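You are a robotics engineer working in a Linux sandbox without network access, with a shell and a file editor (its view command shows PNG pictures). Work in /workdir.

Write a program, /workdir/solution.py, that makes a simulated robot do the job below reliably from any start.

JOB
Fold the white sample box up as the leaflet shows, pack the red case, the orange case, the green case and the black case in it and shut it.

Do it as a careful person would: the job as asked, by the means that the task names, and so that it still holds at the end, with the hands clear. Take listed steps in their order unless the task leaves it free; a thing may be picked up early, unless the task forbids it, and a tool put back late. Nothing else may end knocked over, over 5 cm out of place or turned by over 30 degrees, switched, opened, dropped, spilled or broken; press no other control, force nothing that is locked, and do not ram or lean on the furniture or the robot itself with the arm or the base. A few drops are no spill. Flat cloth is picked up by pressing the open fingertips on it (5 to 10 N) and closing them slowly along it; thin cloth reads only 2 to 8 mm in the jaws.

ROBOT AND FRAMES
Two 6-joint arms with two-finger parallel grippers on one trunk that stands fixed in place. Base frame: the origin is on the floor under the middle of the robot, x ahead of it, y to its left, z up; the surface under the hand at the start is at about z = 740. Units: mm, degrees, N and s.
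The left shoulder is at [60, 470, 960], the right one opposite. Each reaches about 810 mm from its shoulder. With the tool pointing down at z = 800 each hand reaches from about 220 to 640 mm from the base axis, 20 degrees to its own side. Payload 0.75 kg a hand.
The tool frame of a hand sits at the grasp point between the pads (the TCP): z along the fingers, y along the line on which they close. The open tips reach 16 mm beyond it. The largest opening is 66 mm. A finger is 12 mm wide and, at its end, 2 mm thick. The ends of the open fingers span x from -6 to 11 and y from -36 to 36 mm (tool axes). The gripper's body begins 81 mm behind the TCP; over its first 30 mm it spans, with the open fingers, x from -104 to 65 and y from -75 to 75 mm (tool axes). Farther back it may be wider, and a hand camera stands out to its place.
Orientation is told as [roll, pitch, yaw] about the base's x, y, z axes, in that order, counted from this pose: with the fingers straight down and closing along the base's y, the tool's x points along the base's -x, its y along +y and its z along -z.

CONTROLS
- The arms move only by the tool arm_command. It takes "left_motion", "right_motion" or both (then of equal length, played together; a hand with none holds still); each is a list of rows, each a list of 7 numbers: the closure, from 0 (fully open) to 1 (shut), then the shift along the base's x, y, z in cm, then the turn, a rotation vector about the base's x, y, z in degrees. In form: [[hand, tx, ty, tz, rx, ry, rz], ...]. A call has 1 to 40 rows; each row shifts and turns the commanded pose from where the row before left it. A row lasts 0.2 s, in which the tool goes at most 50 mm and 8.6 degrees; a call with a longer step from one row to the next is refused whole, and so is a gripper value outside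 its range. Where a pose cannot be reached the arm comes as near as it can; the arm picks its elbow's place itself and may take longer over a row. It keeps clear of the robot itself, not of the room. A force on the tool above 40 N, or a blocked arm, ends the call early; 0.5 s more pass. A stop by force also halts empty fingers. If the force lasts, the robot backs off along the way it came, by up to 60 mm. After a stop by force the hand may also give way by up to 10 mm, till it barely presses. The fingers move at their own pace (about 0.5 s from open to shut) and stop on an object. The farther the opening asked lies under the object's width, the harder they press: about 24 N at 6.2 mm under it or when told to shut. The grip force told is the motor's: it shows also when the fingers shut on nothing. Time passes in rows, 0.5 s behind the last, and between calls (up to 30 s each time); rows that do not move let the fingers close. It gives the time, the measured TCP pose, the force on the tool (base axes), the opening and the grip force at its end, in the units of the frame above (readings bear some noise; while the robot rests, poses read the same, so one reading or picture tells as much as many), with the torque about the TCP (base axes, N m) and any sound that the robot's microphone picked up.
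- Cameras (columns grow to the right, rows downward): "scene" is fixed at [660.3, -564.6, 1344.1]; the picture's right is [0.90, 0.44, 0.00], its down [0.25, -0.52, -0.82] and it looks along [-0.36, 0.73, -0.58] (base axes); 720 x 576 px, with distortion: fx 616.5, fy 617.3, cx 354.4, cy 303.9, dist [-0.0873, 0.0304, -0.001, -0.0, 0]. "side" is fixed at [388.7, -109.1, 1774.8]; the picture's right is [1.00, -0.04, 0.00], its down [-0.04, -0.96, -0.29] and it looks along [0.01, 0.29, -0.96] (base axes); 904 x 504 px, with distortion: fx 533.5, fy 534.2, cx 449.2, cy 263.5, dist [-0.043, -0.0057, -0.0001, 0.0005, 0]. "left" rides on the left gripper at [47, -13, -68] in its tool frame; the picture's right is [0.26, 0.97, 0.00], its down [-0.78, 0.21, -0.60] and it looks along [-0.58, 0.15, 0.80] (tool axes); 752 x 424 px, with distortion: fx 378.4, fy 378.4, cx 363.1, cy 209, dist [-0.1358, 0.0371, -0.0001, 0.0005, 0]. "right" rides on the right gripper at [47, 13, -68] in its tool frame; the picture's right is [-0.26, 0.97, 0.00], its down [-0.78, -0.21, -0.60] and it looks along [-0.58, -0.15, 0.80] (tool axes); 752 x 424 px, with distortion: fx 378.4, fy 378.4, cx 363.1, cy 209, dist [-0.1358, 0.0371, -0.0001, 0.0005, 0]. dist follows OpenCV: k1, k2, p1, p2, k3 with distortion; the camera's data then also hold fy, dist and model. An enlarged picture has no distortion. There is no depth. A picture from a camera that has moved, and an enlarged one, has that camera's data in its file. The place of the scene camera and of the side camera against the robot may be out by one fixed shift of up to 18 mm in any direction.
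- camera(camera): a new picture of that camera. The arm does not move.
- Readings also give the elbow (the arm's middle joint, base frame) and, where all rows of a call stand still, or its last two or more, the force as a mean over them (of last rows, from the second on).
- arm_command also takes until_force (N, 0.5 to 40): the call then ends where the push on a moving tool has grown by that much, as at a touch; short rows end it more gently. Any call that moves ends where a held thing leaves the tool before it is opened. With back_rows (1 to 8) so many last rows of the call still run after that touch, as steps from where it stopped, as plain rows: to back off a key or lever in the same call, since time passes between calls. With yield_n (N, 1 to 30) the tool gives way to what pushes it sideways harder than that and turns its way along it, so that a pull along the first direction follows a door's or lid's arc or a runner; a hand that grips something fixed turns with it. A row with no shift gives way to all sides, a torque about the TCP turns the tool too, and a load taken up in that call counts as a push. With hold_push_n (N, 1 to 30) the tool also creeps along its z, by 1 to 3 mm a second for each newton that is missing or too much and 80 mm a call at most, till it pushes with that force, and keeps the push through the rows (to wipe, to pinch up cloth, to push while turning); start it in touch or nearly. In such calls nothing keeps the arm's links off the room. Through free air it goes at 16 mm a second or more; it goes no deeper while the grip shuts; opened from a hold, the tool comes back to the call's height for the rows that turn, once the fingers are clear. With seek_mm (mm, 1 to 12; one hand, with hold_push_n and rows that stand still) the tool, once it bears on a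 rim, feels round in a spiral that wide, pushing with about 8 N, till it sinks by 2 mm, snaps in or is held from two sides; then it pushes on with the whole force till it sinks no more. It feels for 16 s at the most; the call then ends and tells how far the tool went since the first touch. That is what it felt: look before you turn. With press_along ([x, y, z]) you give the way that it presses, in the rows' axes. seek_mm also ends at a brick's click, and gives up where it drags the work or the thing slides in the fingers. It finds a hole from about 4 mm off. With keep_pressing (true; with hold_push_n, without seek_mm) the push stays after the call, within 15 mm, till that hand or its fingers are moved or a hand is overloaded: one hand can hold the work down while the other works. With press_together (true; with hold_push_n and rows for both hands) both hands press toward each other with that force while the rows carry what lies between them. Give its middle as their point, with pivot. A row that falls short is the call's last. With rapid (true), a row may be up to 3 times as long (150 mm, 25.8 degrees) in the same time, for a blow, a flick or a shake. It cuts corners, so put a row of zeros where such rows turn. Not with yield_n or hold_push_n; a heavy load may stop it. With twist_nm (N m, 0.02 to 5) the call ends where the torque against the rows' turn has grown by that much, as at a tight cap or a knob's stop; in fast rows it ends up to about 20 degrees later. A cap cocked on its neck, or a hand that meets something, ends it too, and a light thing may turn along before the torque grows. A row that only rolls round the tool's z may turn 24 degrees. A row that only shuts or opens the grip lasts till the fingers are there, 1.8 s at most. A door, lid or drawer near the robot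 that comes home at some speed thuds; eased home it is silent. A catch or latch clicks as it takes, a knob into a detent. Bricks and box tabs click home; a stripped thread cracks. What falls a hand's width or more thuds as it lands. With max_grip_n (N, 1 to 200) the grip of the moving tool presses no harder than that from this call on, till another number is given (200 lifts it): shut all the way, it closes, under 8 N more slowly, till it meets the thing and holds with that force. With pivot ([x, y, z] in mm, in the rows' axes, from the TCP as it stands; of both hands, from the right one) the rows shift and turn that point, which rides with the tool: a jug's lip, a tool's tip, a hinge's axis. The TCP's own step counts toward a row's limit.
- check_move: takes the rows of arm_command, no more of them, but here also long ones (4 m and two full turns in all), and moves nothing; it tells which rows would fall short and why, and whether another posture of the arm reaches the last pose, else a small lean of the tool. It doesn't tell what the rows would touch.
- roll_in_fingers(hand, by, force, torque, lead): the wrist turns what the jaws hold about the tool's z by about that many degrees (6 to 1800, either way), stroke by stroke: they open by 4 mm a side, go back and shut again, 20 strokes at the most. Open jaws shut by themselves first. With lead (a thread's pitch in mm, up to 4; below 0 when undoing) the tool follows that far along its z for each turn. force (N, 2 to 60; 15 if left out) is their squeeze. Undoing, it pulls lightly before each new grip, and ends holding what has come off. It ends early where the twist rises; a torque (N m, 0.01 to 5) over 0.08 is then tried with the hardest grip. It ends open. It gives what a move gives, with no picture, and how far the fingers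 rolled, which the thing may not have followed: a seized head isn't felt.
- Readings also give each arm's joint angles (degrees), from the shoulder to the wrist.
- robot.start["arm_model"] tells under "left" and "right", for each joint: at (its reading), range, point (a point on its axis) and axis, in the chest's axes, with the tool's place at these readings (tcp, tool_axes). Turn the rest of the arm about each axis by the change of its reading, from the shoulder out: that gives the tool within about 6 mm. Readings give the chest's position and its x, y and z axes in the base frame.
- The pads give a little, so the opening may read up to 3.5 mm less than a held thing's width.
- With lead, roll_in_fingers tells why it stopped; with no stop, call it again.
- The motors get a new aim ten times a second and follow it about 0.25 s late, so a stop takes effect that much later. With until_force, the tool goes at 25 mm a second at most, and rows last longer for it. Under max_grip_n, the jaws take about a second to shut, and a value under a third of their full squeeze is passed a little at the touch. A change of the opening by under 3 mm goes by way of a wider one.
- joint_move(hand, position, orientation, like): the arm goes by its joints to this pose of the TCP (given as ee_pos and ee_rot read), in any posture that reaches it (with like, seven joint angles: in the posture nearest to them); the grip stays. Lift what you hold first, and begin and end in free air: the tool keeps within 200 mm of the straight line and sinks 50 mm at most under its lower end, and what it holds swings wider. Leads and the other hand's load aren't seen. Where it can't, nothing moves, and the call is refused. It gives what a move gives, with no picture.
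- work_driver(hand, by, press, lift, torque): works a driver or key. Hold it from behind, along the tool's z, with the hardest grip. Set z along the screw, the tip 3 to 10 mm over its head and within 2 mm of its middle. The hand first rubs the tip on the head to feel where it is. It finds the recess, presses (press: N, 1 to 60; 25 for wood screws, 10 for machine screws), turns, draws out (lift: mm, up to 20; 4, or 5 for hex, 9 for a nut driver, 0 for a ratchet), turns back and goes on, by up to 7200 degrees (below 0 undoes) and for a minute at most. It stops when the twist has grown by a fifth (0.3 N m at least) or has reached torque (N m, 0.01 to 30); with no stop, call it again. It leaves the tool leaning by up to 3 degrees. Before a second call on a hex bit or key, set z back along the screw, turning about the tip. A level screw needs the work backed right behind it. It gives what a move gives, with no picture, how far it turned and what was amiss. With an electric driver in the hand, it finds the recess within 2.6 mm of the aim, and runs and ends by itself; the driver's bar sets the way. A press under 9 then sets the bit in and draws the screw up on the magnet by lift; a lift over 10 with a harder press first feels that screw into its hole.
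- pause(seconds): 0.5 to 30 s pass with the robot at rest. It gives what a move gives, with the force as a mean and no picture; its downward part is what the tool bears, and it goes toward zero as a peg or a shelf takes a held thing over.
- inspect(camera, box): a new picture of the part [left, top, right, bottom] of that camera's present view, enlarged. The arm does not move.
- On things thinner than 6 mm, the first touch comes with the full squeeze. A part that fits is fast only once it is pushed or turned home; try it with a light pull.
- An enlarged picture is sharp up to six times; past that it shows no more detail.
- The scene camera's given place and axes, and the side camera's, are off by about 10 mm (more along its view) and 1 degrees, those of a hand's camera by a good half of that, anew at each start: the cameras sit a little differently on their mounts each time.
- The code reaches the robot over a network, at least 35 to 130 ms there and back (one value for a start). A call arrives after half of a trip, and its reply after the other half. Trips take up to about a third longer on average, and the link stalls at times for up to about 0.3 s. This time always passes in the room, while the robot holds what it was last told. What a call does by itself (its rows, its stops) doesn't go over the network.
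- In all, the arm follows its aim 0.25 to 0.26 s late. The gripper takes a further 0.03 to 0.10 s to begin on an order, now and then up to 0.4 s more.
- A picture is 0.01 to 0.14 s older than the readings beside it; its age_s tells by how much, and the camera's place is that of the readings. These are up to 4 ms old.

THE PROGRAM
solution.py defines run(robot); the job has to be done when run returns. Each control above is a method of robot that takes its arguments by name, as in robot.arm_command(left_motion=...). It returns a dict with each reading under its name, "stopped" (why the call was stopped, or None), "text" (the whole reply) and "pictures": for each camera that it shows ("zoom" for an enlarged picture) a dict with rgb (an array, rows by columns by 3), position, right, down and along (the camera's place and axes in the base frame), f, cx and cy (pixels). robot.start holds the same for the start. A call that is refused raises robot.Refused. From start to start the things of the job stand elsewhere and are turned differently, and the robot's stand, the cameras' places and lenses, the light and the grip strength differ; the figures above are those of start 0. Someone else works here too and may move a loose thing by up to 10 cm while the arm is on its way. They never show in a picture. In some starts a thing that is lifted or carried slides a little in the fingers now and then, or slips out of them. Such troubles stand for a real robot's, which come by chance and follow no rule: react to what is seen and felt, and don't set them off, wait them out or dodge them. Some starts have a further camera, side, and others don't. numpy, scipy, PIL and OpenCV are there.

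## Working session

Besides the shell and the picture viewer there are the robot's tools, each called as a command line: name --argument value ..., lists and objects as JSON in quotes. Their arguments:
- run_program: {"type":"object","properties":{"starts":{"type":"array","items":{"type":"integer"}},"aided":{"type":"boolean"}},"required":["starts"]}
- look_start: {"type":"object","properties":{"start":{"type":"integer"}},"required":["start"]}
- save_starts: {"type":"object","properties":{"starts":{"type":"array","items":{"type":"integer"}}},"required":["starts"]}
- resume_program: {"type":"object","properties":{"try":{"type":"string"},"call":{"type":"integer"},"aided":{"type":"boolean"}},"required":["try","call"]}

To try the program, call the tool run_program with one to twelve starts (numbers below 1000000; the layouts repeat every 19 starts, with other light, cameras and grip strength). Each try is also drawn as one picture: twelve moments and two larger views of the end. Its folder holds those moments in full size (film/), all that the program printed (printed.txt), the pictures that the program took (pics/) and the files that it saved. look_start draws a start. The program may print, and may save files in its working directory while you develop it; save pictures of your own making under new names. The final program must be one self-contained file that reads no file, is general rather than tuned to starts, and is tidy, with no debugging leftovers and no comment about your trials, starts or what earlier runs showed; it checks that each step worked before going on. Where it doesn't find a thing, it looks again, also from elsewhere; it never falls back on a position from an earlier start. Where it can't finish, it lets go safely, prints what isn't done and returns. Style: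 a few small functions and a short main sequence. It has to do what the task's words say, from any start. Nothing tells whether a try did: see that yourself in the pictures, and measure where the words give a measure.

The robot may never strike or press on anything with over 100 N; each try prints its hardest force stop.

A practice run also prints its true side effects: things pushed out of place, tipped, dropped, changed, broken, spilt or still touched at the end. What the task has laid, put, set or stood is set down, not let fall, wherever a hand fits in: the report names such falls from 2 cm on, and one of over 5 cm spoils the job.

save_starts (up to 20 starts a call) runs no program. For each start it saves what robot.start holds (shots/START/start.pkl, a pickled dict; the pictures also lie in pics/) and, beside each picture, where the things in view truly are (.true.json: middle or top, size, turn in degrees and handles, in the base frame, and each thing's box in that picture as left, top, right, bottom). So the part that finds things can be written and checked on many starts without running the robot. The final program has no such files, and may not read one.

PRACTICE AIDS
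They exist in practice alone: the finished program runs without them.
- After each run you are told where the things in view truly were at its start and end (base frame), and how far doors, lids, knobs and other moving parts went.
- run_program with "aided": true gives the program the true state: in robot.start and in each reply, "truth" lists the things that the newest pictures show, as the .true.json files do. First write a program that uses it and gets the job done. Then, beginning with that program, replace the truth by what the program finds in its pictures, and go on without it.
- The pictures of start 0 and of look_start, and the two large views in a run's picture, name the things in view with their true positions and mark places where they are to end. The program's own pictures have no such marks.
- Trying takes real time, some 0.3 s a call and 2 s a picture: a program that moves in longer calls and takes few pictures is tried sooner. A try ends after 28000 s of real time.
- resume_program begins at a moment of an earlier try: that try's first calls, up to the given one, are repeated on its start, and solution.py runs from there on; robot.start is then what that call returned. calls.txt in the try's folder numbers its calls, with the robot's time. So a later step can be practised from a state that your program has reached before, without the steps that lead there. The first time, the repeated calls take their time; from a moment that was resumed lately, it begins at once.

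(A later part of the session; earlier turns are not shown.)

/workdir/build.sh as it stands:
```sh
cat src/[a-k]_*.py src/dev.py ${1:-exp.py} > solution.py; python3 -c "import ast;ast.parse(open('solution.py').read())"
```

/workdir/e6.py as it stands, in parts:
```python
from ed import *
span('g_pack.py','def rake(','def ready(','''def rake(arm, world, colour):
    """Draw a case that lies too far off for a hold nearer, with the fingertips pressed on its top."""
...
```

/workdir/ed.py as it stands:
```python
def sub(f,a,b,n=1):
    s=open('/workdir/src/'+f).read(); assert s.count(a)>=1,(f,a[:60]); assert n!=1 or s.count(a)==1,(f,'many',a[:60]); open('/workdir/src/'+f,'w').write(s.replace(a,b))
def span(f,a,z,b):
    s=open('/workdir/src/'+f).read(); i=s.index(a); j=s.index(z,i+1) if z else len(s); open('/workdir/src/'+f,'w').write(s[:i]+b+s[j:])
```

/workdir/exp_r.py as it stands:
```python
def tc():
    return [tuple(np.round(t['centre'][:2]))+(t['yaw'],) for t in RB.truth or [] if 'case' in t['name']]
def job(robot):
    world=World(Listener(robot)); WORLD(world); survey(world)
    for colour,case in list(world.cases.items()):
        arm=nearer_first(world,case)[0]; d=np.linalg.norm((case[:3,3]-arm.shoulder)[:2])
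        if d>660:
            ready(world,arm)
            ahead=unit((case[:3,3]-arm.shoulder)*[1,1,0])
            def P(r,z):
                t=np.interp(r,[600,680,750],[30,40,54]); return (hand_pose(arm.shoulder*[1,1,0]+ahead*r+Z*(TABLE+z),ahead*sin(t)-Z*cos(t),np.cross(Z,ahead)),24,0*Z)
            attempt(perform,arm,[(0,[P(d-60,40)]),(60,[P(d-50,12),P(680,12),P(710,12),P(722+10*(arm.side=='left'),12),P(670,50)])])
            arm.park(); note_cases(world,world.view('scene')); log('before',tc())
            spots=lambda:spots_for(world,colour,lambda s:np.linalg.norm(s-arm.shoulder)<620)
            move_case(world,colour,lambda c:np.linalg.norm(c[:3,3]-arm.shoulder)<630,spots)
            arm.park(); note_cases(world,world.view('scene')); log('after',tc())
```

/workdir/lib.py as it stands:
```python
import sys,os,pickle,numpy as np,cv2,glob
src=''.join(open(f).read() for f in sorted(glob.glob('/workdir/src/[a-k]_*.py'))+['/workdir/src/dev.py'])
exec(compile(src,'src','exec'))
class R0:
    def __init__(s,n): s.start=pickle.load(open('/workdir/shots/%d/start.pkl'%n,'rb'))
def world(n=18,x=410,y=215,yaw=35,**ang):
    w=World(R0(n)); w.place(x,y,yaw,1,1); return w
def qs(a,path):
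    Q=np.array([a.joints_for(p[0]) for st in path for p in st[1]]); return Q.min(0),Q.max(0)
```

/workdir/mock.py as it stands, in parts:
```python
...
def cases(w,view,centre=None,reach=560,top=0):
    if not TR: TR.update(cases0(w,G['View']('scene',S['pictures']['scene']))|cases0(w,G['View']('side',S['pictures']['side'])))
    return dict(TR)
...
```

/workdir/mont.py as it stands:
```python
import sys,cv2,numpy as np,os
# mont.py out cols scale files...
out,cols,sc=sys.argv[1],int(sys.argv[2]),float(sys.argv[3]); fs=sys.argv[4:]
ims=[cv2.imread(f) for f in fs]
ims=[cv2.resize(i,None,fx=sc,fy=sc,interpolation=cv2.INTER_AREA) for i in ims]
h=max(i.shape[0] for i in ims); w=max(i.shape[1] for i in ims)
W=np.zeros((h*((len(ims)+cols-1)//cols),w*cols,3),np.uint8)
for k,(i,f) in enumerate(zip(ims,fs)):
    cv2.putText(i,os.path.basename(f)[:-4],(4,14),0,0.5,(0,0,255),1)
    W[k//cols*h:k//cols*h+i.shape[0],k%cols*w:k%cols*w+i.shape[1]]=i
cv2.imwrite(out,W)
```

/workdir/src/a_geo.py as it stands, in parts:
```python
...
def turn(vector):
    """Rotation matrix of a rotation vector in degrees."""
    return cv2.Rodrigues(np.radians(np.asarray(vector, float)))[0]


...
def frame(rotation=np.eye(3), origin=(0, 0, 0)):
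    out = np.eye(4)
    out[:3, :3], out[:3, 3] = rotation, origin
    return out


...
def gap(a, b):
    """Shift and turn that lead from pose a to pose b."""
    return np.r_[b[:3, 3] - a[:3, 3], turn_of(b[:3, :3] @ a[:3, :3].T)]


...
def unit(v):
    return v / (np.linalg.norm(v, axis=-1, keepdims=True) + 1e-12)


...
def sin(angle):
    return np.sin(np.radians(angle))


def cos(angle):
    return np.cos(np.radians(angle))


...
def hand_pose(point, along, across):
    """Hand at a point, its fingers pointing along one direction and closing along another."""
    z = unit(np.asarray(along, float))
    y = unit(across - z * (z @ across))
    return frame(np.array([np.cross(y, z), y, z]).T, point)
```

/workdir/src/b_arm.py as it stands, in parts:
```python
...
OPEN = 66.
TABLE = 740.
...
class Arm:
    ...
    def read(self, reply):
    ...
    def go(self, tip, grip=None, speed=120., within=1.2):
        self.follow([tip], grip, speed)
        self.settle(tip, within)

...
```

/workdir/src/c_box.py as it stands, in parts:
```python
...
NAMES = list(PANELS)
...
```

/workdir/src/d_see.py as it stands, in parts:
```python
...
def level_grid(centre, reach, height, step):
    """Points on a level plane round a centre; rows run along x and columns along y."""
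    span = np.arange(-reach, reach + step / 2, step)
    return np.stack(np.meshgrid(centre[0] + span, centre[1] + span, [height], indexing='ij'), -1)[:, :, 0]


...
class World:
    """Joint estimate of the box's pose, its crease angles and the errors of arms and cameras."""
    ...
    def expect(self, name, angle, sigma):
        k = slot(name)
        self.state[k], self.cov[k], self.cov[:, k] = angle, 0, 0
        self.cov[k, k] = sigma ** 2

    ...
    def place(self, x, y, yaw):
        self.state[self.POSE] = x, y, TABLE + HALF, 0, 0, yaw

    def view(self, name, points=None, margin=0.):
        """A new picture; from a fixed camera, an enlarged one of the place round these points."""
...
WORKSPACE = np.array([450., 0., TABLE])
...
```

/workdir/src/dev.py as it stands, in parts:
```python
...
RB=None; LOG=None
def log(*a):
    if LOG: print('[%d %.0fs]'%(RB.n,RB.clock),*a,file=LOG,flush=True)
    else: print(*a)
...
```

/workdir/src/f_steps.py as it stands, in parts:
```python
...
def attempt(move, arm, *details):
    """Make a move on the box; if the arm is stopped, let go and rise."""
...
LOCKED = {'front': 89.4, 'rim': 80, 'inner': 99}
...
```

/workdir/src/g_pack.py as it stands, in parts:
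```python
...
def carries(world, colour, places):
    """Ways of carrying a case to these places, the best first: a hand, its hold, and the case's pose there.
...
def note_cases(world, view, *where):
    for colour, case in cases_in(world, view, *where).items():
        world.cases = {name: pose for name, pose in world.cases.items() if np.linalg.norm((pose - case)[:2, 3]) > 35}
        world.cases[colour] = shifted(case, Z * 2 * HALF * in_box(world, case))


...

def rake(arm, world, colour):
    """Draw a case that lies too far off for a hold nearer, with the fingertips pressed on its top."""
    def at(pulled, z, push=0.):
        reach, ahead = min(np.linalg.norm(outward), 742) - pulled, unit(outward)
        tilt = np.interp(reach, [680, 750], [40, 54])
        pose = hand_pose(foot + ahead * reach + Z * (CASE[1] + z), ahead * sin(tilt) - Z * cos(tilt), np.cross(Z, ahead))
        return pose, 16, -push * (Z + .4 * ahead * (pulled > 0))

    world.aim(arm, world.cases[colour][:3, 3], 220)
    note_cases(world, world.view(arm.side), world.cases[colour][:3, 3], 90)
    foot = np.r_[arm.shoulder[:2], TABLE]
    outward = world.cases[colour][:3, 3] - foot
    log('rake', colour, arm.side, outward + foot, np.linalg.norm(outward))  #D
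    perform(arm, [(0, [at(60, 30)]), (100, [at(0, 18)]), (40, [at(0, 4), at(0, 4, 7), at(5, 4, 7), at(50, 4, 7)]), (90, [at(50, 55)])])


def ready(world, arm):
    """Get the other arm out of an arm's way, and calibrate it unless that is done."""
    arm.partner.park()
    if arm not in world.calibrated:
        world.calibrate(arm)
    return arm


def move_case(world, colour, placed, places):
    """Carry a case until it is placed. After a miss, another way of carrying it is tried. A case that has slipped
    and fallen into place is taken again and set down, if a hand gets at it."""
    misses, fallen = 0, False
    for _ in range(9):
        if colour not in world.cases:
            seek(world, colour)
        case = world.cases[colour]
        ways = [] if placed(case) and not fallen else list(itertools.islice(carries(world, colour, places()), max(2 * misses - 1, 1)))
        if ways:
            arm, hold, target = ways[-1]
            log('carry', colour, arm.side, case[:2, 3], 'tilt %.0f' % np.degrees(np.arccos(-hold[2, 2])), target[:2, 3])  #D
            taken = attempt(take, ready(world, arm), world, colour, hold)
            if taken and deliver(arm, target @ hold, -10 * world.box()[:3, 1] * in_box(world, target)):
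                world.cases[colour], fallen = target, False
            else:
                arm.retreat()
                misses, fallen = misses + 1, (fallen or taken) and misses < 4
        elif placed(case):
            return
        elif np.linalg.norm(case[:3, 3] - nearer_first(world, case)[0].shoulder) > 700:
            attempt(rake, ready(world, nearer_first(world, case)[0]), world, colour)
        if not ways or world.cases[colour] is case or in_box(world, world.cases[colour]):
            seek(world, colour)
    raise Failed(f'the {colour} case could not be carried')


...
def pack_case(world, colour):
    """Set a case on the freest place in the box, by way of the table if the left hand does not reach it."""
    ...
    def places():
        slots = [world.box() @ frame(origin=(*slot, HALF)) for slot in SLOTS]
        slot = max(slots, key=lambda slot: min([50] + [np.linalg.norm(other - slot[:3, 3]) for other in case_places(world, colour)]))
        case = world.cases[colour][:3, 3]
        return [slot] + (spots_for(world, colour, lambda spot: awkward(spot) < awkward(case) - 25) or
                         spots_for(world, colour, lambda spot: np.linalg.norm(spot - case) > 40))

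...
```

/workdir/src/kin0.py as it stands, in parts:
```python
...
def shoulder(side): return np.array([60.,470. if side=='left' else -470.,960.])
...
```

```bash
cd /workdir; grep -h -E "before|after|rake|FAIL|ERR|!!|carry|grip" runs/079*/log.txt | sed 's/np.float64//g; s/\.0//g' | cut -c1-220
```

```text
[22 55s] before [((678), (43), -87), ((542), (-77), 33), ((657), (-128), 2), ((413), (-58), -4)]
[24 60s] rake red left [688.3  54.1 740. ] 753.4998127455859
[39 78s] rake red left [683.8  50.4 740. ] 751.7552990872252
[53 95s] rake red left [684.8  48.6 740. ] 753.6051587478596
[67 113s] rake red left [684.6  46.9 740. ] 754.4487206937553
[81 131s] rake red left [685.   45.5 740. ] 755.5196875948177
[95 149s] rake red left [686.2  42.  740. ] 758.4843827496151
[109 168s] rake red left [693.6  40.  740. ] 765.712101217511
[123 185s] rake red left [698.8  36.9 740. ] 771.8077234169315
[138 203s] rake red left [699.5  35.3 740. ] 773.2703804293897
[150 216s] ERR   File "solution.py", line 2065, in job     move_case(world,colour,lambda c:np.linalg.norm(c[:3,3]-arm.shoulder)<630,spots)     ~~~~~~~~~^^^^^^^^^^^^^^^^^^^^^^^^^^^^^^^^^^^^^^^^^^^^^^^^^^^^^^^^^^^^^^^^^^^^
```

```bash
cd /workdir; export OMP_NUM_THREADS=1 OPENBLAS_NUM_THREADS=1; python3 - <<'E'
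s=open('exp_r.py').read()
s=s[:s.index('            spots=')]+'''            global perform
            P0=perform
            def perform(a,path):
                for sp,pts in path:
                    for p in pts:
                        P0(a,[(sp,[p])]); v=world.view('scene',p[0][None,:3,3],60); os.makedirs('dbg',exist_ok=True); cv2.imwrite('dbg/%03d_r.jpg'%RB.n,v.picture['rgb'][...,::-1])
                        log('rk',p[0][:3,3],gap(p[0],a.tip),a.q,a.force,tc()[:1])
            rake(arm,world,colour); return
'''
s=s.replace('            global perform\n','').replace('def job(robot):\n','def job(robot):\n    global perform\n')
open('exp_r2.py','w').write(s)
E
sh build.sh exp_r2.py; G='ERR|FAIL|END|rake|carry' python3 mock.py 18 | cut -c1-150; ls runs/079_start151/pics | head -20 | tr '\n' ' '
```

```text
[27 34s] rake red left [620.9 105.5 740. ] 668.9571304886783
[41 44s] END
000_left.json 000_left.png 000_right.json 000_right.png 000_scene.json 000_scene.png 000_side.json 000_side.png 006_left.json 006_left.png 009_left.json 009_left.png 011_left.json 011_left.png 014_left.json 014_left.png 018_left.json 018_left.png 022_scene.json 022_scene.png 
```

run_program --starts '[151]' --aided true

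```text
start 151: the program ran to its end; ended at 69 s after 38 calls; force stops 0; side effects: none; picture: runs/080_start151/film.png
truly, at the start (base frame, mm): white sample box middle [404.0, 214.0, 741.0], turned 31.0 degrees; case middle [617.0, 96.0, 748.0], turned -80.0 degrees; white sample box inside top [403.0, 216.0, 743.0], turned 31.0 degrees; case middle [542.0, -77.0, 748.0], turned 33.0 degrees; case middle [657.0, -128.0, 748.0], turned 2.0 degrees; case middle [413.0, -58.0, 748.0], turned -4.0 degrees; white sample box right side middle [496.0, 271.0, 741.0], turned to 0.0 degrees (shut 90.0, open 0.0); white sample box right back ear middle [449.0, 347.0, 741.0], turned to 0.0 degrees (shut 90.0, open 0.0); white sample box back wall middle [356.0, 292.0, 741.0], turned to -0.0 degrees (shut 90.0, open 0.0); box leaflet middle [628.0, 419.0, 873.0], turned -51.0 degrees; white sample box left front ear middle [360.0, 79.0, 741.0], turned to -0.0 degrees (shut 90.0, open 0.0); white sample box right lid wing middle [394.0, 418.0, 741.0], turned to 0.0 degrees (shut 90.0, open 0.0); white sample box right front ear middle [544.0, 191.0, 741.0], turned to -0.0 degrees (shut 90.0, open 0.0); white sample box lid middle [312.0, 365.0, 741.0], turned to -0.0 degrees (shut 90.0, open 0.0); white sample box front wall middle [451.0, 137.0, 741.0], turned to -0.0 degrees (shut 90.0, open 0.0); white sample box wall top middle [464.0, 116.0, 741.0], turned to -0.0 degrees (shut 90.0, open 0.0)
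truly, at the end (base frame, mm): white sample box middle [404.0, 214.0, 741.0], turned 31.0 degrees; case middle [680.0, 41.0, 748.0], turned -90.0 degrees; white sample box inside top [403.0, 216.0, 743.0], turned 31.0 degrees; case middle [542.0, -77.0, 748.0], turned 33.0 degrees; case middle [657.0, -128.0, 748.0], turned 2.0 degrees; case middle [413.0, -58.0, 748.0], turned -4.0 degrees; white sample box right front ear middle [544.0, 191.0, 741.0], turned to -0.0 degrees (shut 90.0, open 0.0); white sample box inner wall middle [477.0, 95.0, 741.0], turned to 0.0 degrees (shut 90.0, open 0.0); white sample box wall top middle [464.0, 116.0, 741.0], turned to -0.0 degrees (shut 90.0, open 0.0); white sample box front wall middle [451.0, 137.0, 741.0], turned to -0.0 degrees (shut 90.0, open 0.0); white sample box right side middle [496.0, 271.0, 741.0], turned to 0.0 degrees (shut 90.0, open 0.0); white sample box left front ear middle [360.0, 79.0, 741.0], turned to -0.0 degrees (shut 90.0, open 0.0); tape dispenser middle [912.0, 163.0, 776.0], turned -30.0 degrees; white sample box left side middle [311.0, 158.0, 741.0], turned to 0.0 degrees (shut 90.0, open 0.0); white sample box right back ear middle [449.0, 347.0, 741.0], turned to 0.0 degrees (shut 90.0, open 0.0); box leaflet middle [628.0, 419.0, 873.0], turned -51.0 degrees
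truly, parts that move: white sample box right side turns from 90 (shut) to 0 (open) degrees: 0 at the start, 0 to 0 on the way, 0 at the end; white sample box right back ear turns from 90 (shut) to 0 (open) degrees: 0 at the start, 0 to 0 on the way, 0 at the end; white sample box back wall turns from 90 (shut) to 0 (open) degrees: -0 at the start, -0 to -0 on the way, -0 at the end; white sample box left front ear turns from 90 (shut) to 0 (open) degrees: -0 at the start, -0 to -0 on the way, -0 at the end; white sample box right lid wing turns from 90 (shut) to 0 (open) degrees: 0 at the start, 0 to 0 on the way, 0 at the end; white sample box right front ear turns from 90 (shut) to 0 (open) degrees: -0 at the start, -0 to -0 on the way, -0 at the end; white sample box lid turns from 90 (shut) to 0 (open) degrees: -0 at the start, -0 to -0 on the way, -0 at the end; white sample box front wall turns from 90 (shut) to 0 (open) degrees: -0 at the start, -0 to -0 on the way, -0 at the end
```

```bash
cd /workdir; grep -h -E "before|after|rake|FAIL|ERR|!!|carry|rk" runs/080*/log.txt | sed 's/np.float64//g; s/\.0//g; s/  */ /g' | cut -c1-220; python3 mont.py v/m.png 4 0.6 runs/080_start151/dbg/*_r.jpg runs/080_start151/pics/024_left.png
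```

```text
[22 56s] before [((679), (42), -89), ((542), (-77), 33), ((657), (-128), 2), ((413), (-58), -4)]
[24 59s] rake red left [689.5 53. 740. ] 755889020506129
[26 61s] rk [628.6 93.4 787. ] [-3.2 0.7 -4.8 -0. 0.8 -0.1] [-33.3 53.1 64.9 -4.8 21.7 5.5] [ 5.3 -3.6 4.4] [((679), (42), -89)]
[28 63s] rk [678.6 60.2 775. ] [-0.2 -0.8 0.9 -0.1 0.3 0.5] [-33.6 65. 48.9 -2.1 13.4 2.5] [-19.9 14.8 5.9] [((679), (42), -89)]
[30 64s] rk [678.6 60.2 761. ] [ 1.2 -1.9 2.5 -0.5 0.1 0.5] [-33.5 67. 47.6 -2.6 12.4 2.9] [-20.5 12.6 8. ] [((679), (42), -89)]
[32 65s] rk [678.6 60.2 761. ] [ 1.2 -2. 1.7 -0.6 -0.1 0.5] [-33.5 67.1 47.7 -2.7 12. 3. ] [14.4 -8.8 8.3] [((679), (42), -89)]
[34 66s] rk [674.4 63. 761. ] [-0.8 -3.1 1.7 -0.4 0.3 0.1] [-33.6 65.7 49.6 -3.7 12.8 4.1] [16.7 -9.3 9.3] [((679), (42), -89)]
[36 68s] rk [636.9 87.8 761. ] [ -5.9 1. -16.1 0.8 1.4 0.2] [-33.7 58.7 62. -3. 18. 3.6] [ 22.2 -13. 1.8] [((680), (41), -90)]
[38 69s] rk [636.9 87.8 812. ] [-2.9 -2.2 3.8 -0.3 0.4 -0.1] [-33.6 51.3 62.9 -4.1 23.1 4.6] [ 7. -3.9 -6.8] [((680), (41), -90)][ WARN:0@0.028] global loadsave.cpp:275 findDecoder imread_('runs/080_start151/pics/024_left.png'): can't open/read file: check file path/integrity
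Traceback (most recent call last):
  File "/workdir/mont.py", line 5, in <module>
    ims=[cv2.resize(i,None,fx=sc,fy=sc,interpolation=cv2.INTER_AREA) for i in ims]
         ~~~~~~~~~~^^^^^^^^^^^^^^^^^^^^^^^^^^^^^^^^^^^^^^^^^^^^^^^^^
cv2.error: OpenCV(4.12.0) /io/opencv/modules/imgproc/src/resize.cpp:4208: error: (-215:Assertion failed) !ssize.empty() in function 'resize'
```

View /workdir/v/m.png

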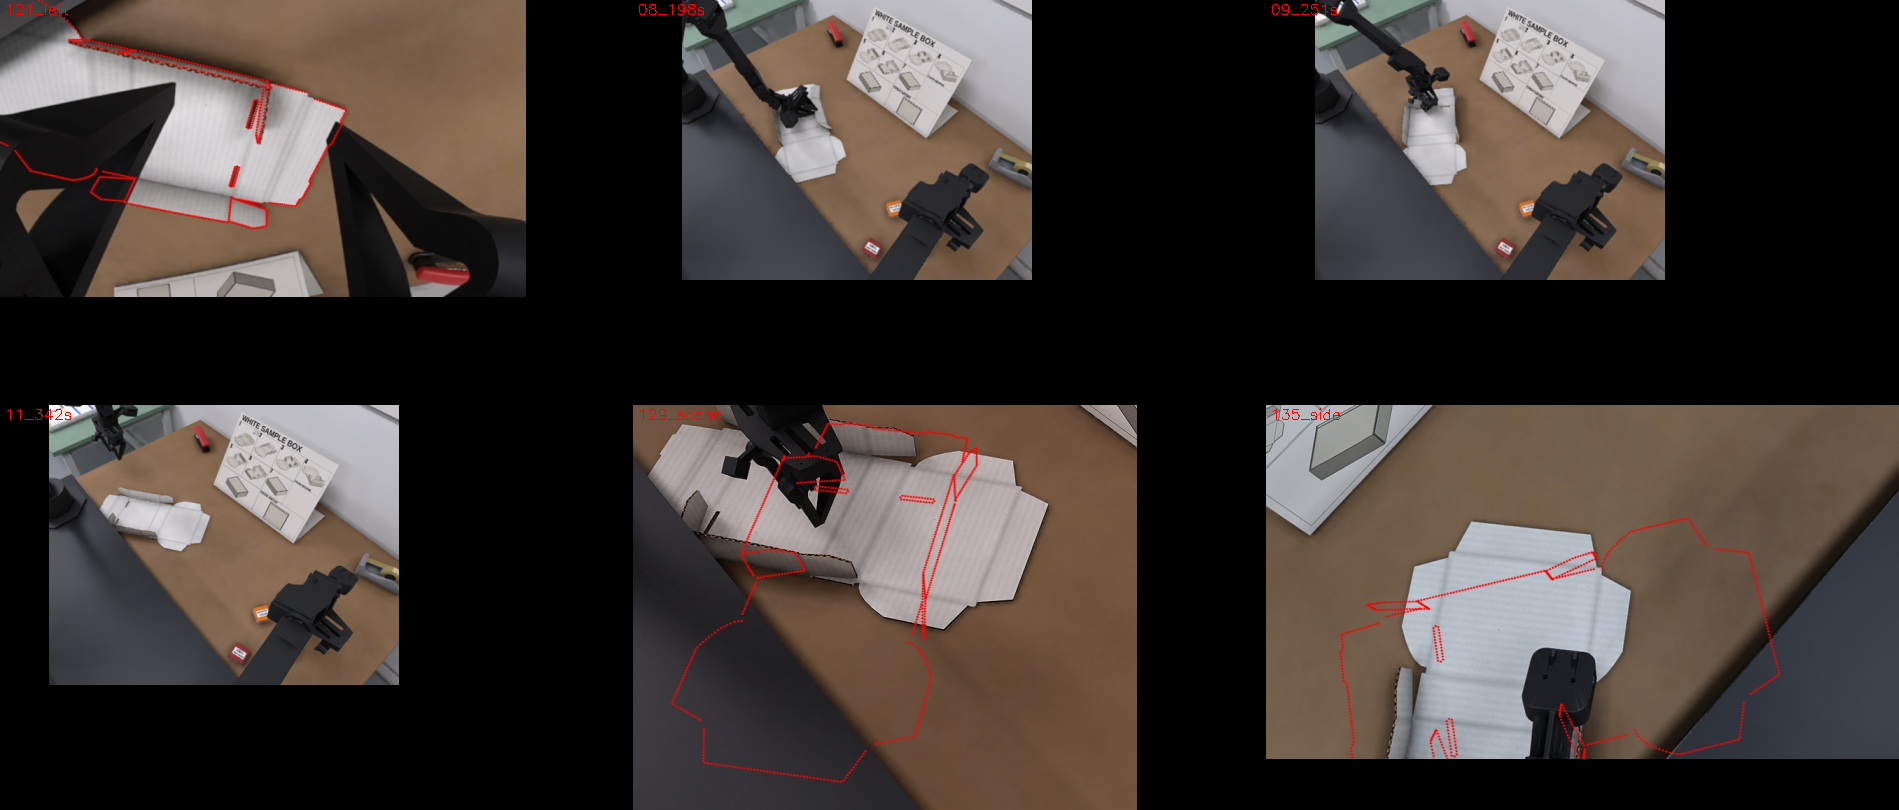

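```bash
cd /workdir; ls runs/080_start151/pics | tr '\n' ' '; python3 mont.py v/m.png 3 0.6 $(ls runs/080_start151/dbg/*_r.jpg | sed -n '2p;4p;5p;6p') $(ls runs/080_start151/pics/*_left.png | tail -1)
```

```text
000_left.json 000_left.png 000_right.json 000_right.png 000_scene.json 000_scene.png 000_side.json 000_side.png 006_left.json 006_left.png 009_left.json 009_left.png 012_left.json 012_left.png 014_left.json 014_left.png 018_left.json 018_left.png 022_scene.json 022_scene.png 023_side.json 023_side.png 028_scene.json 028_scene.png 030_left.json 030_left.png 033_zoom.json 033_zoom.png 035_zoom.json 035_zoom.png 037_zoom.json 037_zoom.png 039_zoom.json 039_zoom.png 041_zoom.json 041_zoom.png 044_zoom.json 044_zoom.png 046_zoom.json 046_zoom.png 
```

View /workdir/v/m.png

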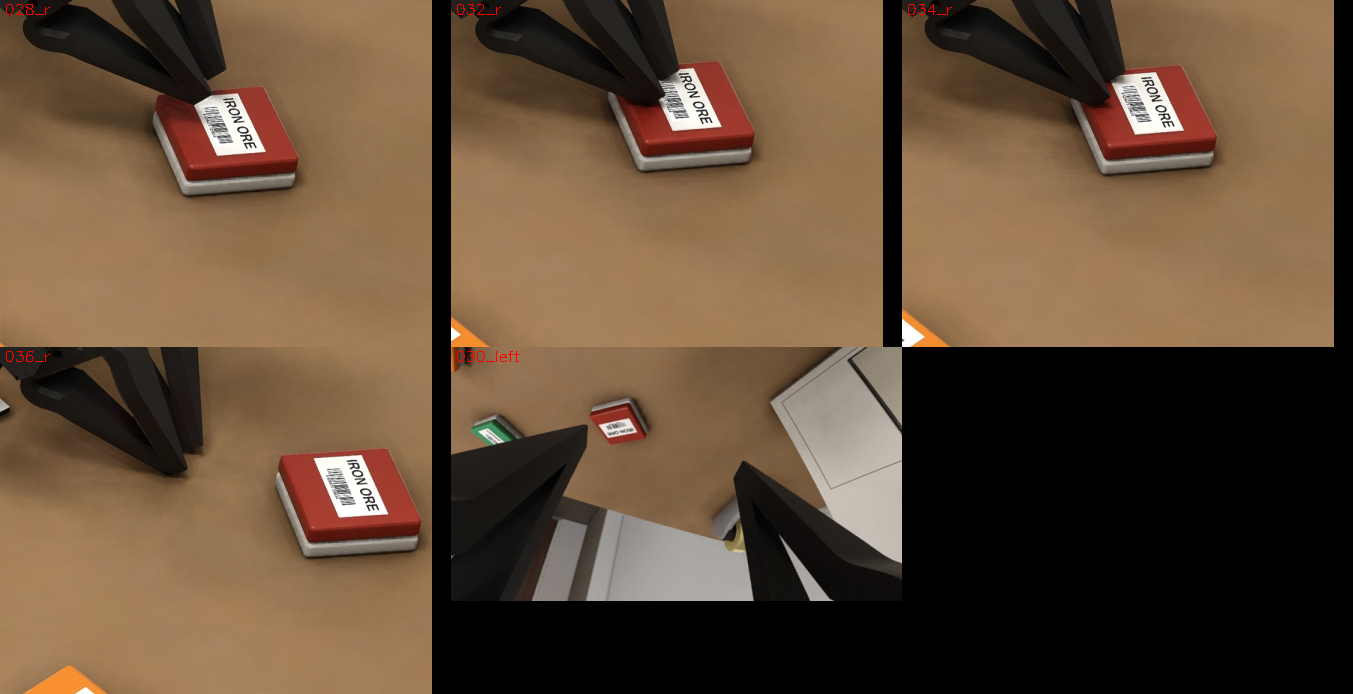

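```bash
cd /workdir; export OMP_NUM_THREADS=1 OPENBLAS_NUM_THREADS=1; cat > e7.py <<'E'
from ed import *
span('g_pack.py','def rake(','def ready(','''def draw_in(arm, world, colour):
    """Pinch a case that lies too far off for a proper hold with the arm stretched out, and slide it nearer."""
    def at(back, z, width):
        outward = (world.cases[colour][:3, 3] - arm.shoulder) * [1, 1, 0]
        reach, ahead = min(np.linalg.norm(outward) + 8, 747) - back, unit(outward)
        tilt = np.interp(reach, [680, 750], [40, 54])
        return hand_pose(np.r_[arm.shoulder[:2], TABLE + z] + ahead * reach, ahead * sin(tilt) - Z * cos(tilt),
                         np.cross(Z, ahead)), width, 0 * Z

    perform(arm, [(0, [at(50, 75, OPEN)])])
    note_cases(world, world.view(arm.side), world.cases[colour][:3, 3], 90)
    log('rake', colour, arm.side, world.cases[colour][:3, 3], np.linalg.norm((world.cases[colour][:3, 3] - arm.shoulder)[:2]))  #D
    arm.go(at(0, 32, OPEN)[0])
    perform(arm, [(40, [at(0, 11, OPEN), at(0, 11, 37), at(0, 11, 37), at(60, 11, 37), at(60, 11, OPEN)]), (90, [at(70, 60, OPEN)])])


''')
sub('g_pack.py','attempt(rake,','attempt(draw_in,')
E
python3 e7.py; sed -i "s/722+10\*(arm.side=='left')/716+6*(arm.side=='left')/" exp_r.py; sh build.sh exp_r.py; G='ERR|FAIL|END|rake|carry' python3 mock.py 18 | cut -c1-150
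```

```text
[25 31s] carry red left [620.9 105.5] tilt 40 [330.  20.]
[67 87s] carry green right [ 660.  -116.5] tilt 45 [ 470. -120.]
[85 113s] END
```

run_program --starts '[151,138]' --aided true

```text
start 151: the program ran to its end; ended at 185 s after 105 calls; force stops 0; side effects: none; picture: runs/081_start151/film.png
truly, at the start (base frame, mm): white sample box middle [404.0, 214.0, 741.0], turned 31.0 degrees; case middle [617.0, 96.0, 748.0], turned -80.0 degrees; white sample box inside top [403.0, 216.0, 743.0], turned 31.0 degrees; case middle [542.0, -77.0, 748.0], turned 33.0 degrees; case middle [657.0, -128.0, 748.0], turned 2.0 degrees; case middle [413.0, -58.0, 748.0], turned -4.0 degrees; white sample box right side middle [496.0, 271.0, 741.0], turned to 0.0 degrees (shut 90.0, open 0.0); white sample box right back ear middle [449.0, 347.0, 741.0], turned to 0.0 degrees (shut 90.0, open 0.0); white sample box back wall middle [356.0, 292.0, 741.0], turned to -0.0 degrees (shut 90.0, open 0.0); box leaflet middle [628.0, 419.0, 873.0], turned -51.0 degrees; white sample box left front ear middle [360.0, 79.0, 741.0], turned to -0.0 degrees (shut 90.0, open 0.0); white sample box right lid wing middle [394.0, 418.0, 741.0], turned to 0.0 degrees (shut 90.0, open 0.0); white sample box right front ear middle [544.0, 191.0, 741.0], turned to -0.0 degrees (shut 90.0, open 0.0); white sample box lid middle [312.0, 365.0, 741.0], turned to -0.0 degrees (shut 90.0, open 0.0); white sample box front wall middle [451.0, 137.0, 741.0], turned to -0.0 degrees (shut 90.0, open 0.0); white sample box wall top middle [464.0, 116.0, 741.0], turned to -0.0 degrees (shut 90.0, open 0.0)
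truly, at the end (base frame, mm): white sample box middle [404.0, 214.0, 741.0], turned 31.0 degrees; case middle [329.0, 15.0, 748.0], turned -149.0 degrees; white sample box inside top [403.0, 216.0, 743.0], turned 31.0 degrees; case middle [542.0, -77.0, 748.0], turned 33.0 degrees; case middle [459.0, -73.0, 758.0], turned 36.0 degrees; case middle [413.0, -57.0, 748.0], turned -4.0 degrees; white sample box lid flap middle [269.0, 434.0, 741.0], turned to 0.0 degrees (shut 90.0, open 0.0); white sample box lid middle [312.0, 365.0, 741.0], turned to -0.0 degrees (shut 90.0, open 0.0); white sample box right lid wing middle [394.0, 418.0, 741.0], turned to 0.0 degrees (shut 90.0, open 0.0); white sample box back wall middle [356.0, 292.0, 741.0], turned to -0.0 degrees (shut 90.0, open 0.0); white sample box left lid wing middle [227.0, 316.0, 741.0], turned to 0.0 degrees (shut 90.0, open 0.0); white sample box right back ear middle [449.0, 347.0, 741.0], turned to 0.0 degrees (shut 90.0, open 0.0); white sample box left back ear middle [265.0, 235.0, 741.0], turned to 0.0 degrees (shut 90.0, open 0.0); white sample box right side middle [496.0, 271.0, 741.0], turned to 0.0 degrees (shut 90.0, open 0.0); box leaflet middle [628.0, 419.0, 873.0], turned -51.0 degrees; white sample box left side middle [311.0, 158.0, 741.0], turned to 0.0 degrees (shut 90.0, open 0.0)
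truly, parts that move: white sample box right side turns from 90 (shut) to 0 (open) degrees: 0 at the start, 0 to 0 on the way, 0 at the end; white sample box right back ear turns from 90 (shut) to 0 (open) degrees: 0 at the start, 0 to 0 on the way, 0 at the end; white sample box back wall turns from 90 (shut) to 0 (open) degrees: -0 at the start, -0 to -0 on the way, -0 at the end; white sample box left front ear turns from 90 (shut) to 0 (open) degrees: -0 at the start, -0 to -0 on the way, -0 at the end; white sample box right lid wing turns from 90 (shut) to 0 (open) degrees: 0 at the start, 0 to 0 on the way, 0 at the end; white sample box right front ear turns from 90 (shut) to 0 (open) degrees: -0 at the start, -0 to -0 on the way, -0 at the end; white sample box lid turns from 90 (shut) to 0 (open) degrees: -0 at the start, -0 to -0 on the way, -0 at the end; white sample box front wall turns from 90 (shut) to 0 (open) degrees: -0 at the start, -0 to -0 on the way, -0 at the end

start 138: the program ran to its end; ended at 136 s after 96 calls; force stops 0; side effects: none; picture: runs/081_start138/film.png
truly, at the start (base frame, mm): white sample box middle [326.0, 283.0, 741.0], turned 58.0 degrees; case middle [464.0, 71.0, 748.0], turned -120.0 degrees; white sample box inside top [324.0, 284.0, 743.0], turned 58.0 degrees; case middle [562.0, 18.0, 748.0], turned 98.0 degrees; case middle [601.0, -194.0, 748.0], turned -54.0 degrees; case middle [363.0, 31.0, 748.0], turned -172.0 degrees; white sample box right front ear middle [462.0, 326.0, 741.0], turned to -0.0 degrees (shut 90.0, open 0.0); box leaflet middle [547.0, 484.0, 873.0], turned -37.0 degrees; white sample box right side middle [383.0, 375.0, 741.0], turned to 0.0 degrees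 (shut 90.0, open 0.0); white sample box front wall middle [403.0, 235.0, 741.0], turned to -0.0 degrees (shut 90.0, open 0.0); white sample box wall top middle [424.0, 222.0, 741.0], turned to -0.0 degrees (shut 90.0, open 0.0); white sample box inner wall middle [445.0, 209.0, 741.0], turned to 0.0 degrees (shut 90.0, open 0.0); white sample box right back ear middle [306.0, 422.0, 741.0], turned to 0.0 degrees (shut 90.0, open 0.0); white sample box back wall middle [249.0, 331.0, 741.0], turned to -0.0 degrees (shut 90.0, open 0.0); white sample box left front ear middle [348.0, 142.0, 741.0], turned to -0.0 degrees (shut 90.0, open 0.0); white sample box left side middle [269.0, 191.0, 741.0], turned to 0.0 degrees (shut 90.0, open 0.0)
truly, at the end (base frame, mm): white sample box middle [326.0, 283.0, 741.0], turned 58.0 degrees; case middle [464.0, 71.0, 748.0], turned -120.0 degrees; white sample box inside top [324.0, 284.0, 743.0], turned 58.0 degrees; case middle [561.0, -64.0, 748.0], turned 91.0 degrees; case middle [601.0, -194.0, 748.0], turned -54.0 degrees; case middle [363.0, 31.0, 748.0], turned -172.0 degrees; white sample box right back ear middle [306.0, 422.0, 741.0], turned to 0.0 degrees (shut 90.0, open 0.0); white sample box right side middle [383.0, 375.0, 741.0], turned to 0.0 degrees (shut 90.0, open 0.0); white sample box right lid wing middle [225.0, 461.0, 741.0], turned to 0.0 degrees (shut 90.0, open 0.0); white sample box back wall middle [249.0, 331.0, 741.0], turned to -0.0 degrees (shut 90.0, open 0.0); box leaflet middle [547.0, 484.0, 873.0], turned -37.0 degrees; white sample box lid middle [176.0, 376.0, 741.0], turned to 0.0 degrees (shut 90.0, open 0.0); white sample box right front ear middle [462.0, 326.0, 741.0], turned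 to -0.0 degrees (shut 90.0, open 0.0); white sample box front wall middle [403.0, 235.0, 741.0], turned to -0.0 degrees (shut 90.0, open 0.0); white sample box lid flap middle [107.0, 419.0, 741.0], turned to 0.0 degrees (shut 90.0, open 0.0); white sample box wall top middle [424.0, 222.0, 741.0], turned to -0.0 degrees (shut 90.0, open 0.0)
truly, parts that move: white sample box right front ear turns from 90 (shut) to 0 (open) degrees: -0 at the start, -0 to -0 on the way, -0 at the end; white sample box right side turns from 90 (shut) to 0 (open) degrees: 0 at the start, 0 to 0 on the way, 0 at the end; white sample box front wall turns from 90 (shut) to 0 (open) degrees: -0 at the start, -0 to -0 on the way, -0 at the end; white sample box wall top turns from 90 (shut) to 0 (open) degrees: -0 at the start, -0 to -0 on the way, -0 at the end; white sample box inner wall turns from 90 (shut) to 0 (open) degrees: 0 at the start, 0 to 0 on the way, 0 at the end; white sample box right back ear turns from 90 (shut) to 0 (open) degrees: 0 at the start, 0 to 0 on the way, 0 at the end; white sample box back wall turns from 90 (shut) to 0 (open) degrees: -0 at the start, -0 to -0 on the way, -0 at the end; white sample box left front ear turns from 90 (shut) to 0 (open) degrees: -0 at the start, -0 to -0 on the way, -0 at the end
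```

```bash
cd /workdir; grep -h -E "before|after|rake|FAIL|ERR|!!|carry|grip" runs/081*/log.txt | sed 's/np.float64//g; s/\.0)/)/g' | cut -c1-160
```

```text
[22 53s] before [((464), (71), -120), ((606), (-28), 91), ((601), (-194), -54), ((363), (31), -172)]
[34 73s] rake orange right [606.  -13.5 740. ] 711.6939300008115
[96 135s] ERR   File "solution.py", line 2065, in job     move_case(world,colour,lambda c:np.linalg.norm(c[:3,3]-arm.shoulder)<630,spots)     ~~~~~~~~~^^^^^^^^^
[22 56s] before [((558), (17), -84), ((542), (-77), 33), ((657), (-128), 2), ((413), (-58), -4)]
[22 56s] carry red left [569.4  79.9] tilt 20 [330.  20.]
[26 62s] carry red left [566.9  26.9] tilt 40 [330.  20.]
[32 72s]   grip 45.0 18.3
[41 86s] after [((329), (15), -149), ((542), (-77), 33), ((657), (-128), 2), ((413), (-58), -4)]
[56 115s] before [((329), (15), -149), ((542), (-77), 33), ((704), (-89), 24), ((413), (-58), -4)]
[58 119s] rake green right [697.9 -95.5 740. ] 739.6875684352767
[72 140s] rake green right [ 651.9 -124.7  740. ] 685.23668649105
[86 159s] carry green right [ 617.4 -102.3] tilt 25 [450. -80.]
[90 166s] carry green right [ 599.2 -155. ] tilt 10 [450. -80.]
[97 173s]   grip 45.1 19.6
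[105 185s] after [((329), (15), -149), ((542), (-77), 33), ((459), (-73), 36), ((413), (-57), -4)]
```

```bash
cd /workdir; export OMP_NUM_THREADS=1 OPENBLAS_NUM_THREADS=1; grep -h -E "station|sought" runs/081*/log.txt | sed 's/array//g; s/  */ /g' | cut -c1-200 | sed -n '1,3p;11,20p'; for f in runs/07[567]*/log.txt; do echo -n "$(echo $f | cut -c15-17):$(grep -m1 station $f | grep -o "'[a-z]" | tr -d "'\n") "; done; cat > t46.py <<'E'
from lib import *
import lib,time,json
w=World(R0(0))
for n,a in (LOCKED|dict.fromkeys(NAMES[1:7],88)).items(): w.expect(n,a,1)
w.room=level_grid(WORKSPACE,300,TABLE,20.).reshape(-1,3); w.room=w.room[w.room[:,0]<640]
for box in ((391,190,34),):
  w.place(*box)
  for y in (200,100,0,-100,-200):
    row=[]
    for r in (620,650,680,700):
        x=60+np.sqrt(r*r-(470-abs(y))**2); s=''
        for yaw in (0,15,30,45,60,75):
            w.cases={'red':frame(turn(Z*yaw),(x,y,TABLE)),'orange':frame(origin=(350,34,TABLE))}
            def mc(world,colour,placed,places):
                global s
                ways=list(itertools.islice(carries(world,colour,places()),1)); s+=ways[0][0].side[0] if ways else '-'
            lib.move_case=mc; lib.pack_case(w,'red')
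        row.append(s)
    print(y,row,flush=True)
E
timeout 400 python3 t46.py
```

```text
[18 41s] station [380. 250.] {'red': ([459.8, 70.9]), 'orange': ([558.4, 17.9]), 'green': ([ 598. , -193.6]), 'black': ([358.6, 31.2])} [41.8 32.7 24.9] 642
[48 92s] sought orange {'red': ([-107., -227.]), 'orange': ([-171., -380.]), 'green': ([-259., -483.]), 'black': ([-194., -162.])}
[54 97s] sought orange {'red': ([-108., -227.]), 'orange': ([-171., -380.]), 'green': ([-259., -483.]), 'black': ([-195., -162.])}
[18 43s] station [400. 230.] {'red': ([619.8, 103.3]), 'orange': ([544.3, -68.9]), 'green': ([ 659. , -119.5]), 'black': ([415.5, -48.6])} [42.5 33.2 23.9] 614
[70 136s] sought green {'red': ([-144., -79.]), 'orange': ([ -4., -282.]), 'green': ([ 73., -385.]), 'black': ([-110., -192.])}
[86 159s] sought green {'red': ([-144., -79.]), 'orange': ([ -4., -282.]), 'green': ([ 10., -384.]), 'black': ([-110., -192.])}
101:rogb 110:brog 76/:rogb 77/:brog 92/:rogb 94/:rogb 97/:rogb 98/:rogb 118:rogb 119:rogb 121:rogb 122:rogb 123:rogb 124:rogb 125:rogb 126:rogb 127:rogb 128:rogb 129:rogb 131:rogb 118:rogb 129:rogb 133:rogb 134:rogb 135:rogb 136:rogb 138:rogb 144:brog 147:rogb 149:rogb 150:rogb 151:rogb 200 ['llllll', 'llllll', 'llllll', 'llllll']
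100 ['llllll', 'llllll', 'llllll', 'llllll']
0 ['llllll', 'llllll', 'rlllll', 'rrllll']
-100 ['rrrrrr', 'rrrrrr', 'rrrrrr', 'rrrrrr']
-200 ['rrrrrr', 'rrrrrr', 'rrrrrr', 'rrrrrr']
```

```bash
cd /workdir; for r in 081 079; do grep -E "look|calibrated" runs/${r}_start151/log.txt | sed 's/  */ /g' | cut -c1-170 | head -$([ $r = 081 ] && echo 24 || echo 11); echo; done; python3 mont.py v/m.png 2 0.9 $(ls runs/081_start151/dbg/*scene.jpg | head -2)
```

```text
[0 0s] look scene 0.13 E(155 -30 y-133) | T(404 214 741 y31 t0) 
[0 0s] look scene 0.14 E(271 -167 y41) | T(404 214 741 y31 t0) 
[0 0s] look side 0.93 E(408 224 y31) | T(404 214 741 y31 t0) 
[5 11s] look left 0.89 E(406 219 y29) | T(404 214 741 y31 t0) 
[7 14s] look left 0.91 E(409 222 y32) | T(404 214 741 y31 t0) 
[9 19s] look left 0.86 E(409 221 y32) | T(404 214 741 y31 t0) 
[11 22s] look left 0.84 E(409 221 y32) | T(404 214 741 y31 t0) 
[14 32s] look left 0.89 E(410 221 y33) | T(404 214 741 y31 t0) 
[14 32s] calibrated 5 [-0. 0.7 -0.6 3.5 0.8 -4.4 -0. -0.1 -0.2 -0.4 0.4 1.3 -3.5 1.8 0.2 0.1 0.2]
[18 43s] look scene 0.19 E(417 199 y32) | T(404 214 741 y31 t0) 
[18 43s] look side 0.93 E(408 222 y31) | T(404 214 741 y31 t0) 
[24 60s] close look red [ -2.4 -52.9 0. 0. 0. 1.9]
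[28 67s] close look red [-0.8 -5.7 0. 0. 0. 0. ]
[43 90s] look right 0.91 E(397 213 y32) | T(404 214 741 y31 t0) 
[45 93s] look right 0.92 E(402 210 y31) | T(404 214 741 y31 t0) 
[48 97s] look right 0.87 E(400 210 y31) | T(404 214 741 y31 t0) 
[50 100s] look right 0.90 E(400 210 y31) | T(404 214 741 y31 t0) 
[52 103s] look right 0.85 E(400 210 y31) | T(404 214 741 y31 t0) 
[52 103s] calibrated 5 [ 0. 0.4 0.2 -1.7 2.1 1.7 -0. -0. 0.3 0.1 1.8 5.8 0.8 -0.4 -0.4 0. 0.1]
[64 131s] look scene 0.05 E(392 216 y37) | T(404 214 741 y31 t0) 
[65 131s] look side 0.93 E(406 218 y31) | T(404 214 741 y31 t0) 
[66 131s] look left 0.92 E(406 219 y32) | T(404 214 741 y31 t0) 
[81 154s] look side 0.93 E(406 219 y32) | T(404 214 741 y31 t0) 
[82 154s] look left 0.95 E(406 219 y32) | T(404 214 741 y31 t0) 

[0 0s] look scene 0.13 E(155 -30 y-133) | T(404 214 741 y31 t0) 
[0 0s] look scene 0.14 E(271 -167 y41) | T(404 214 741 y31 t0) 
[0 0s] look side 0.93 E(408 224 y31) | T(404 214 741 y31 t0) 
[5 10s] look left 0.90 E(406 219 y29) | T(404 214 741 y31 t0) 
[7 13s] look left 0.91 E(409 221 y32) | T(404 214 741 y31 t0) 
[9 18s] look left 0.87 E(410 221 y32) | T(404 214 741 y31 t0) 
[11 21s] look left 0.83 E(409 221 y32) | T(404 214 741 y31 t0) 
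[14 32s] look left 0.87 E(410 221 y32) | T(404 214 741 y31 t0) 
[14 32s] calibrated 5 [-0.1 0.5 -0.5 3.5 0.8 -4.4 0. -0.1 -0.2 -0.2 0.5 1.3 -3.5 1.7 0.3 0.1 0.2]
[18 43s] look scene 0.19 E(417 199 y32) | T(404 214 741 y31 t0) 
[18 43s] look side 0.93 E(408 222 y31) | T(404 214 741 y31 t0) 
```

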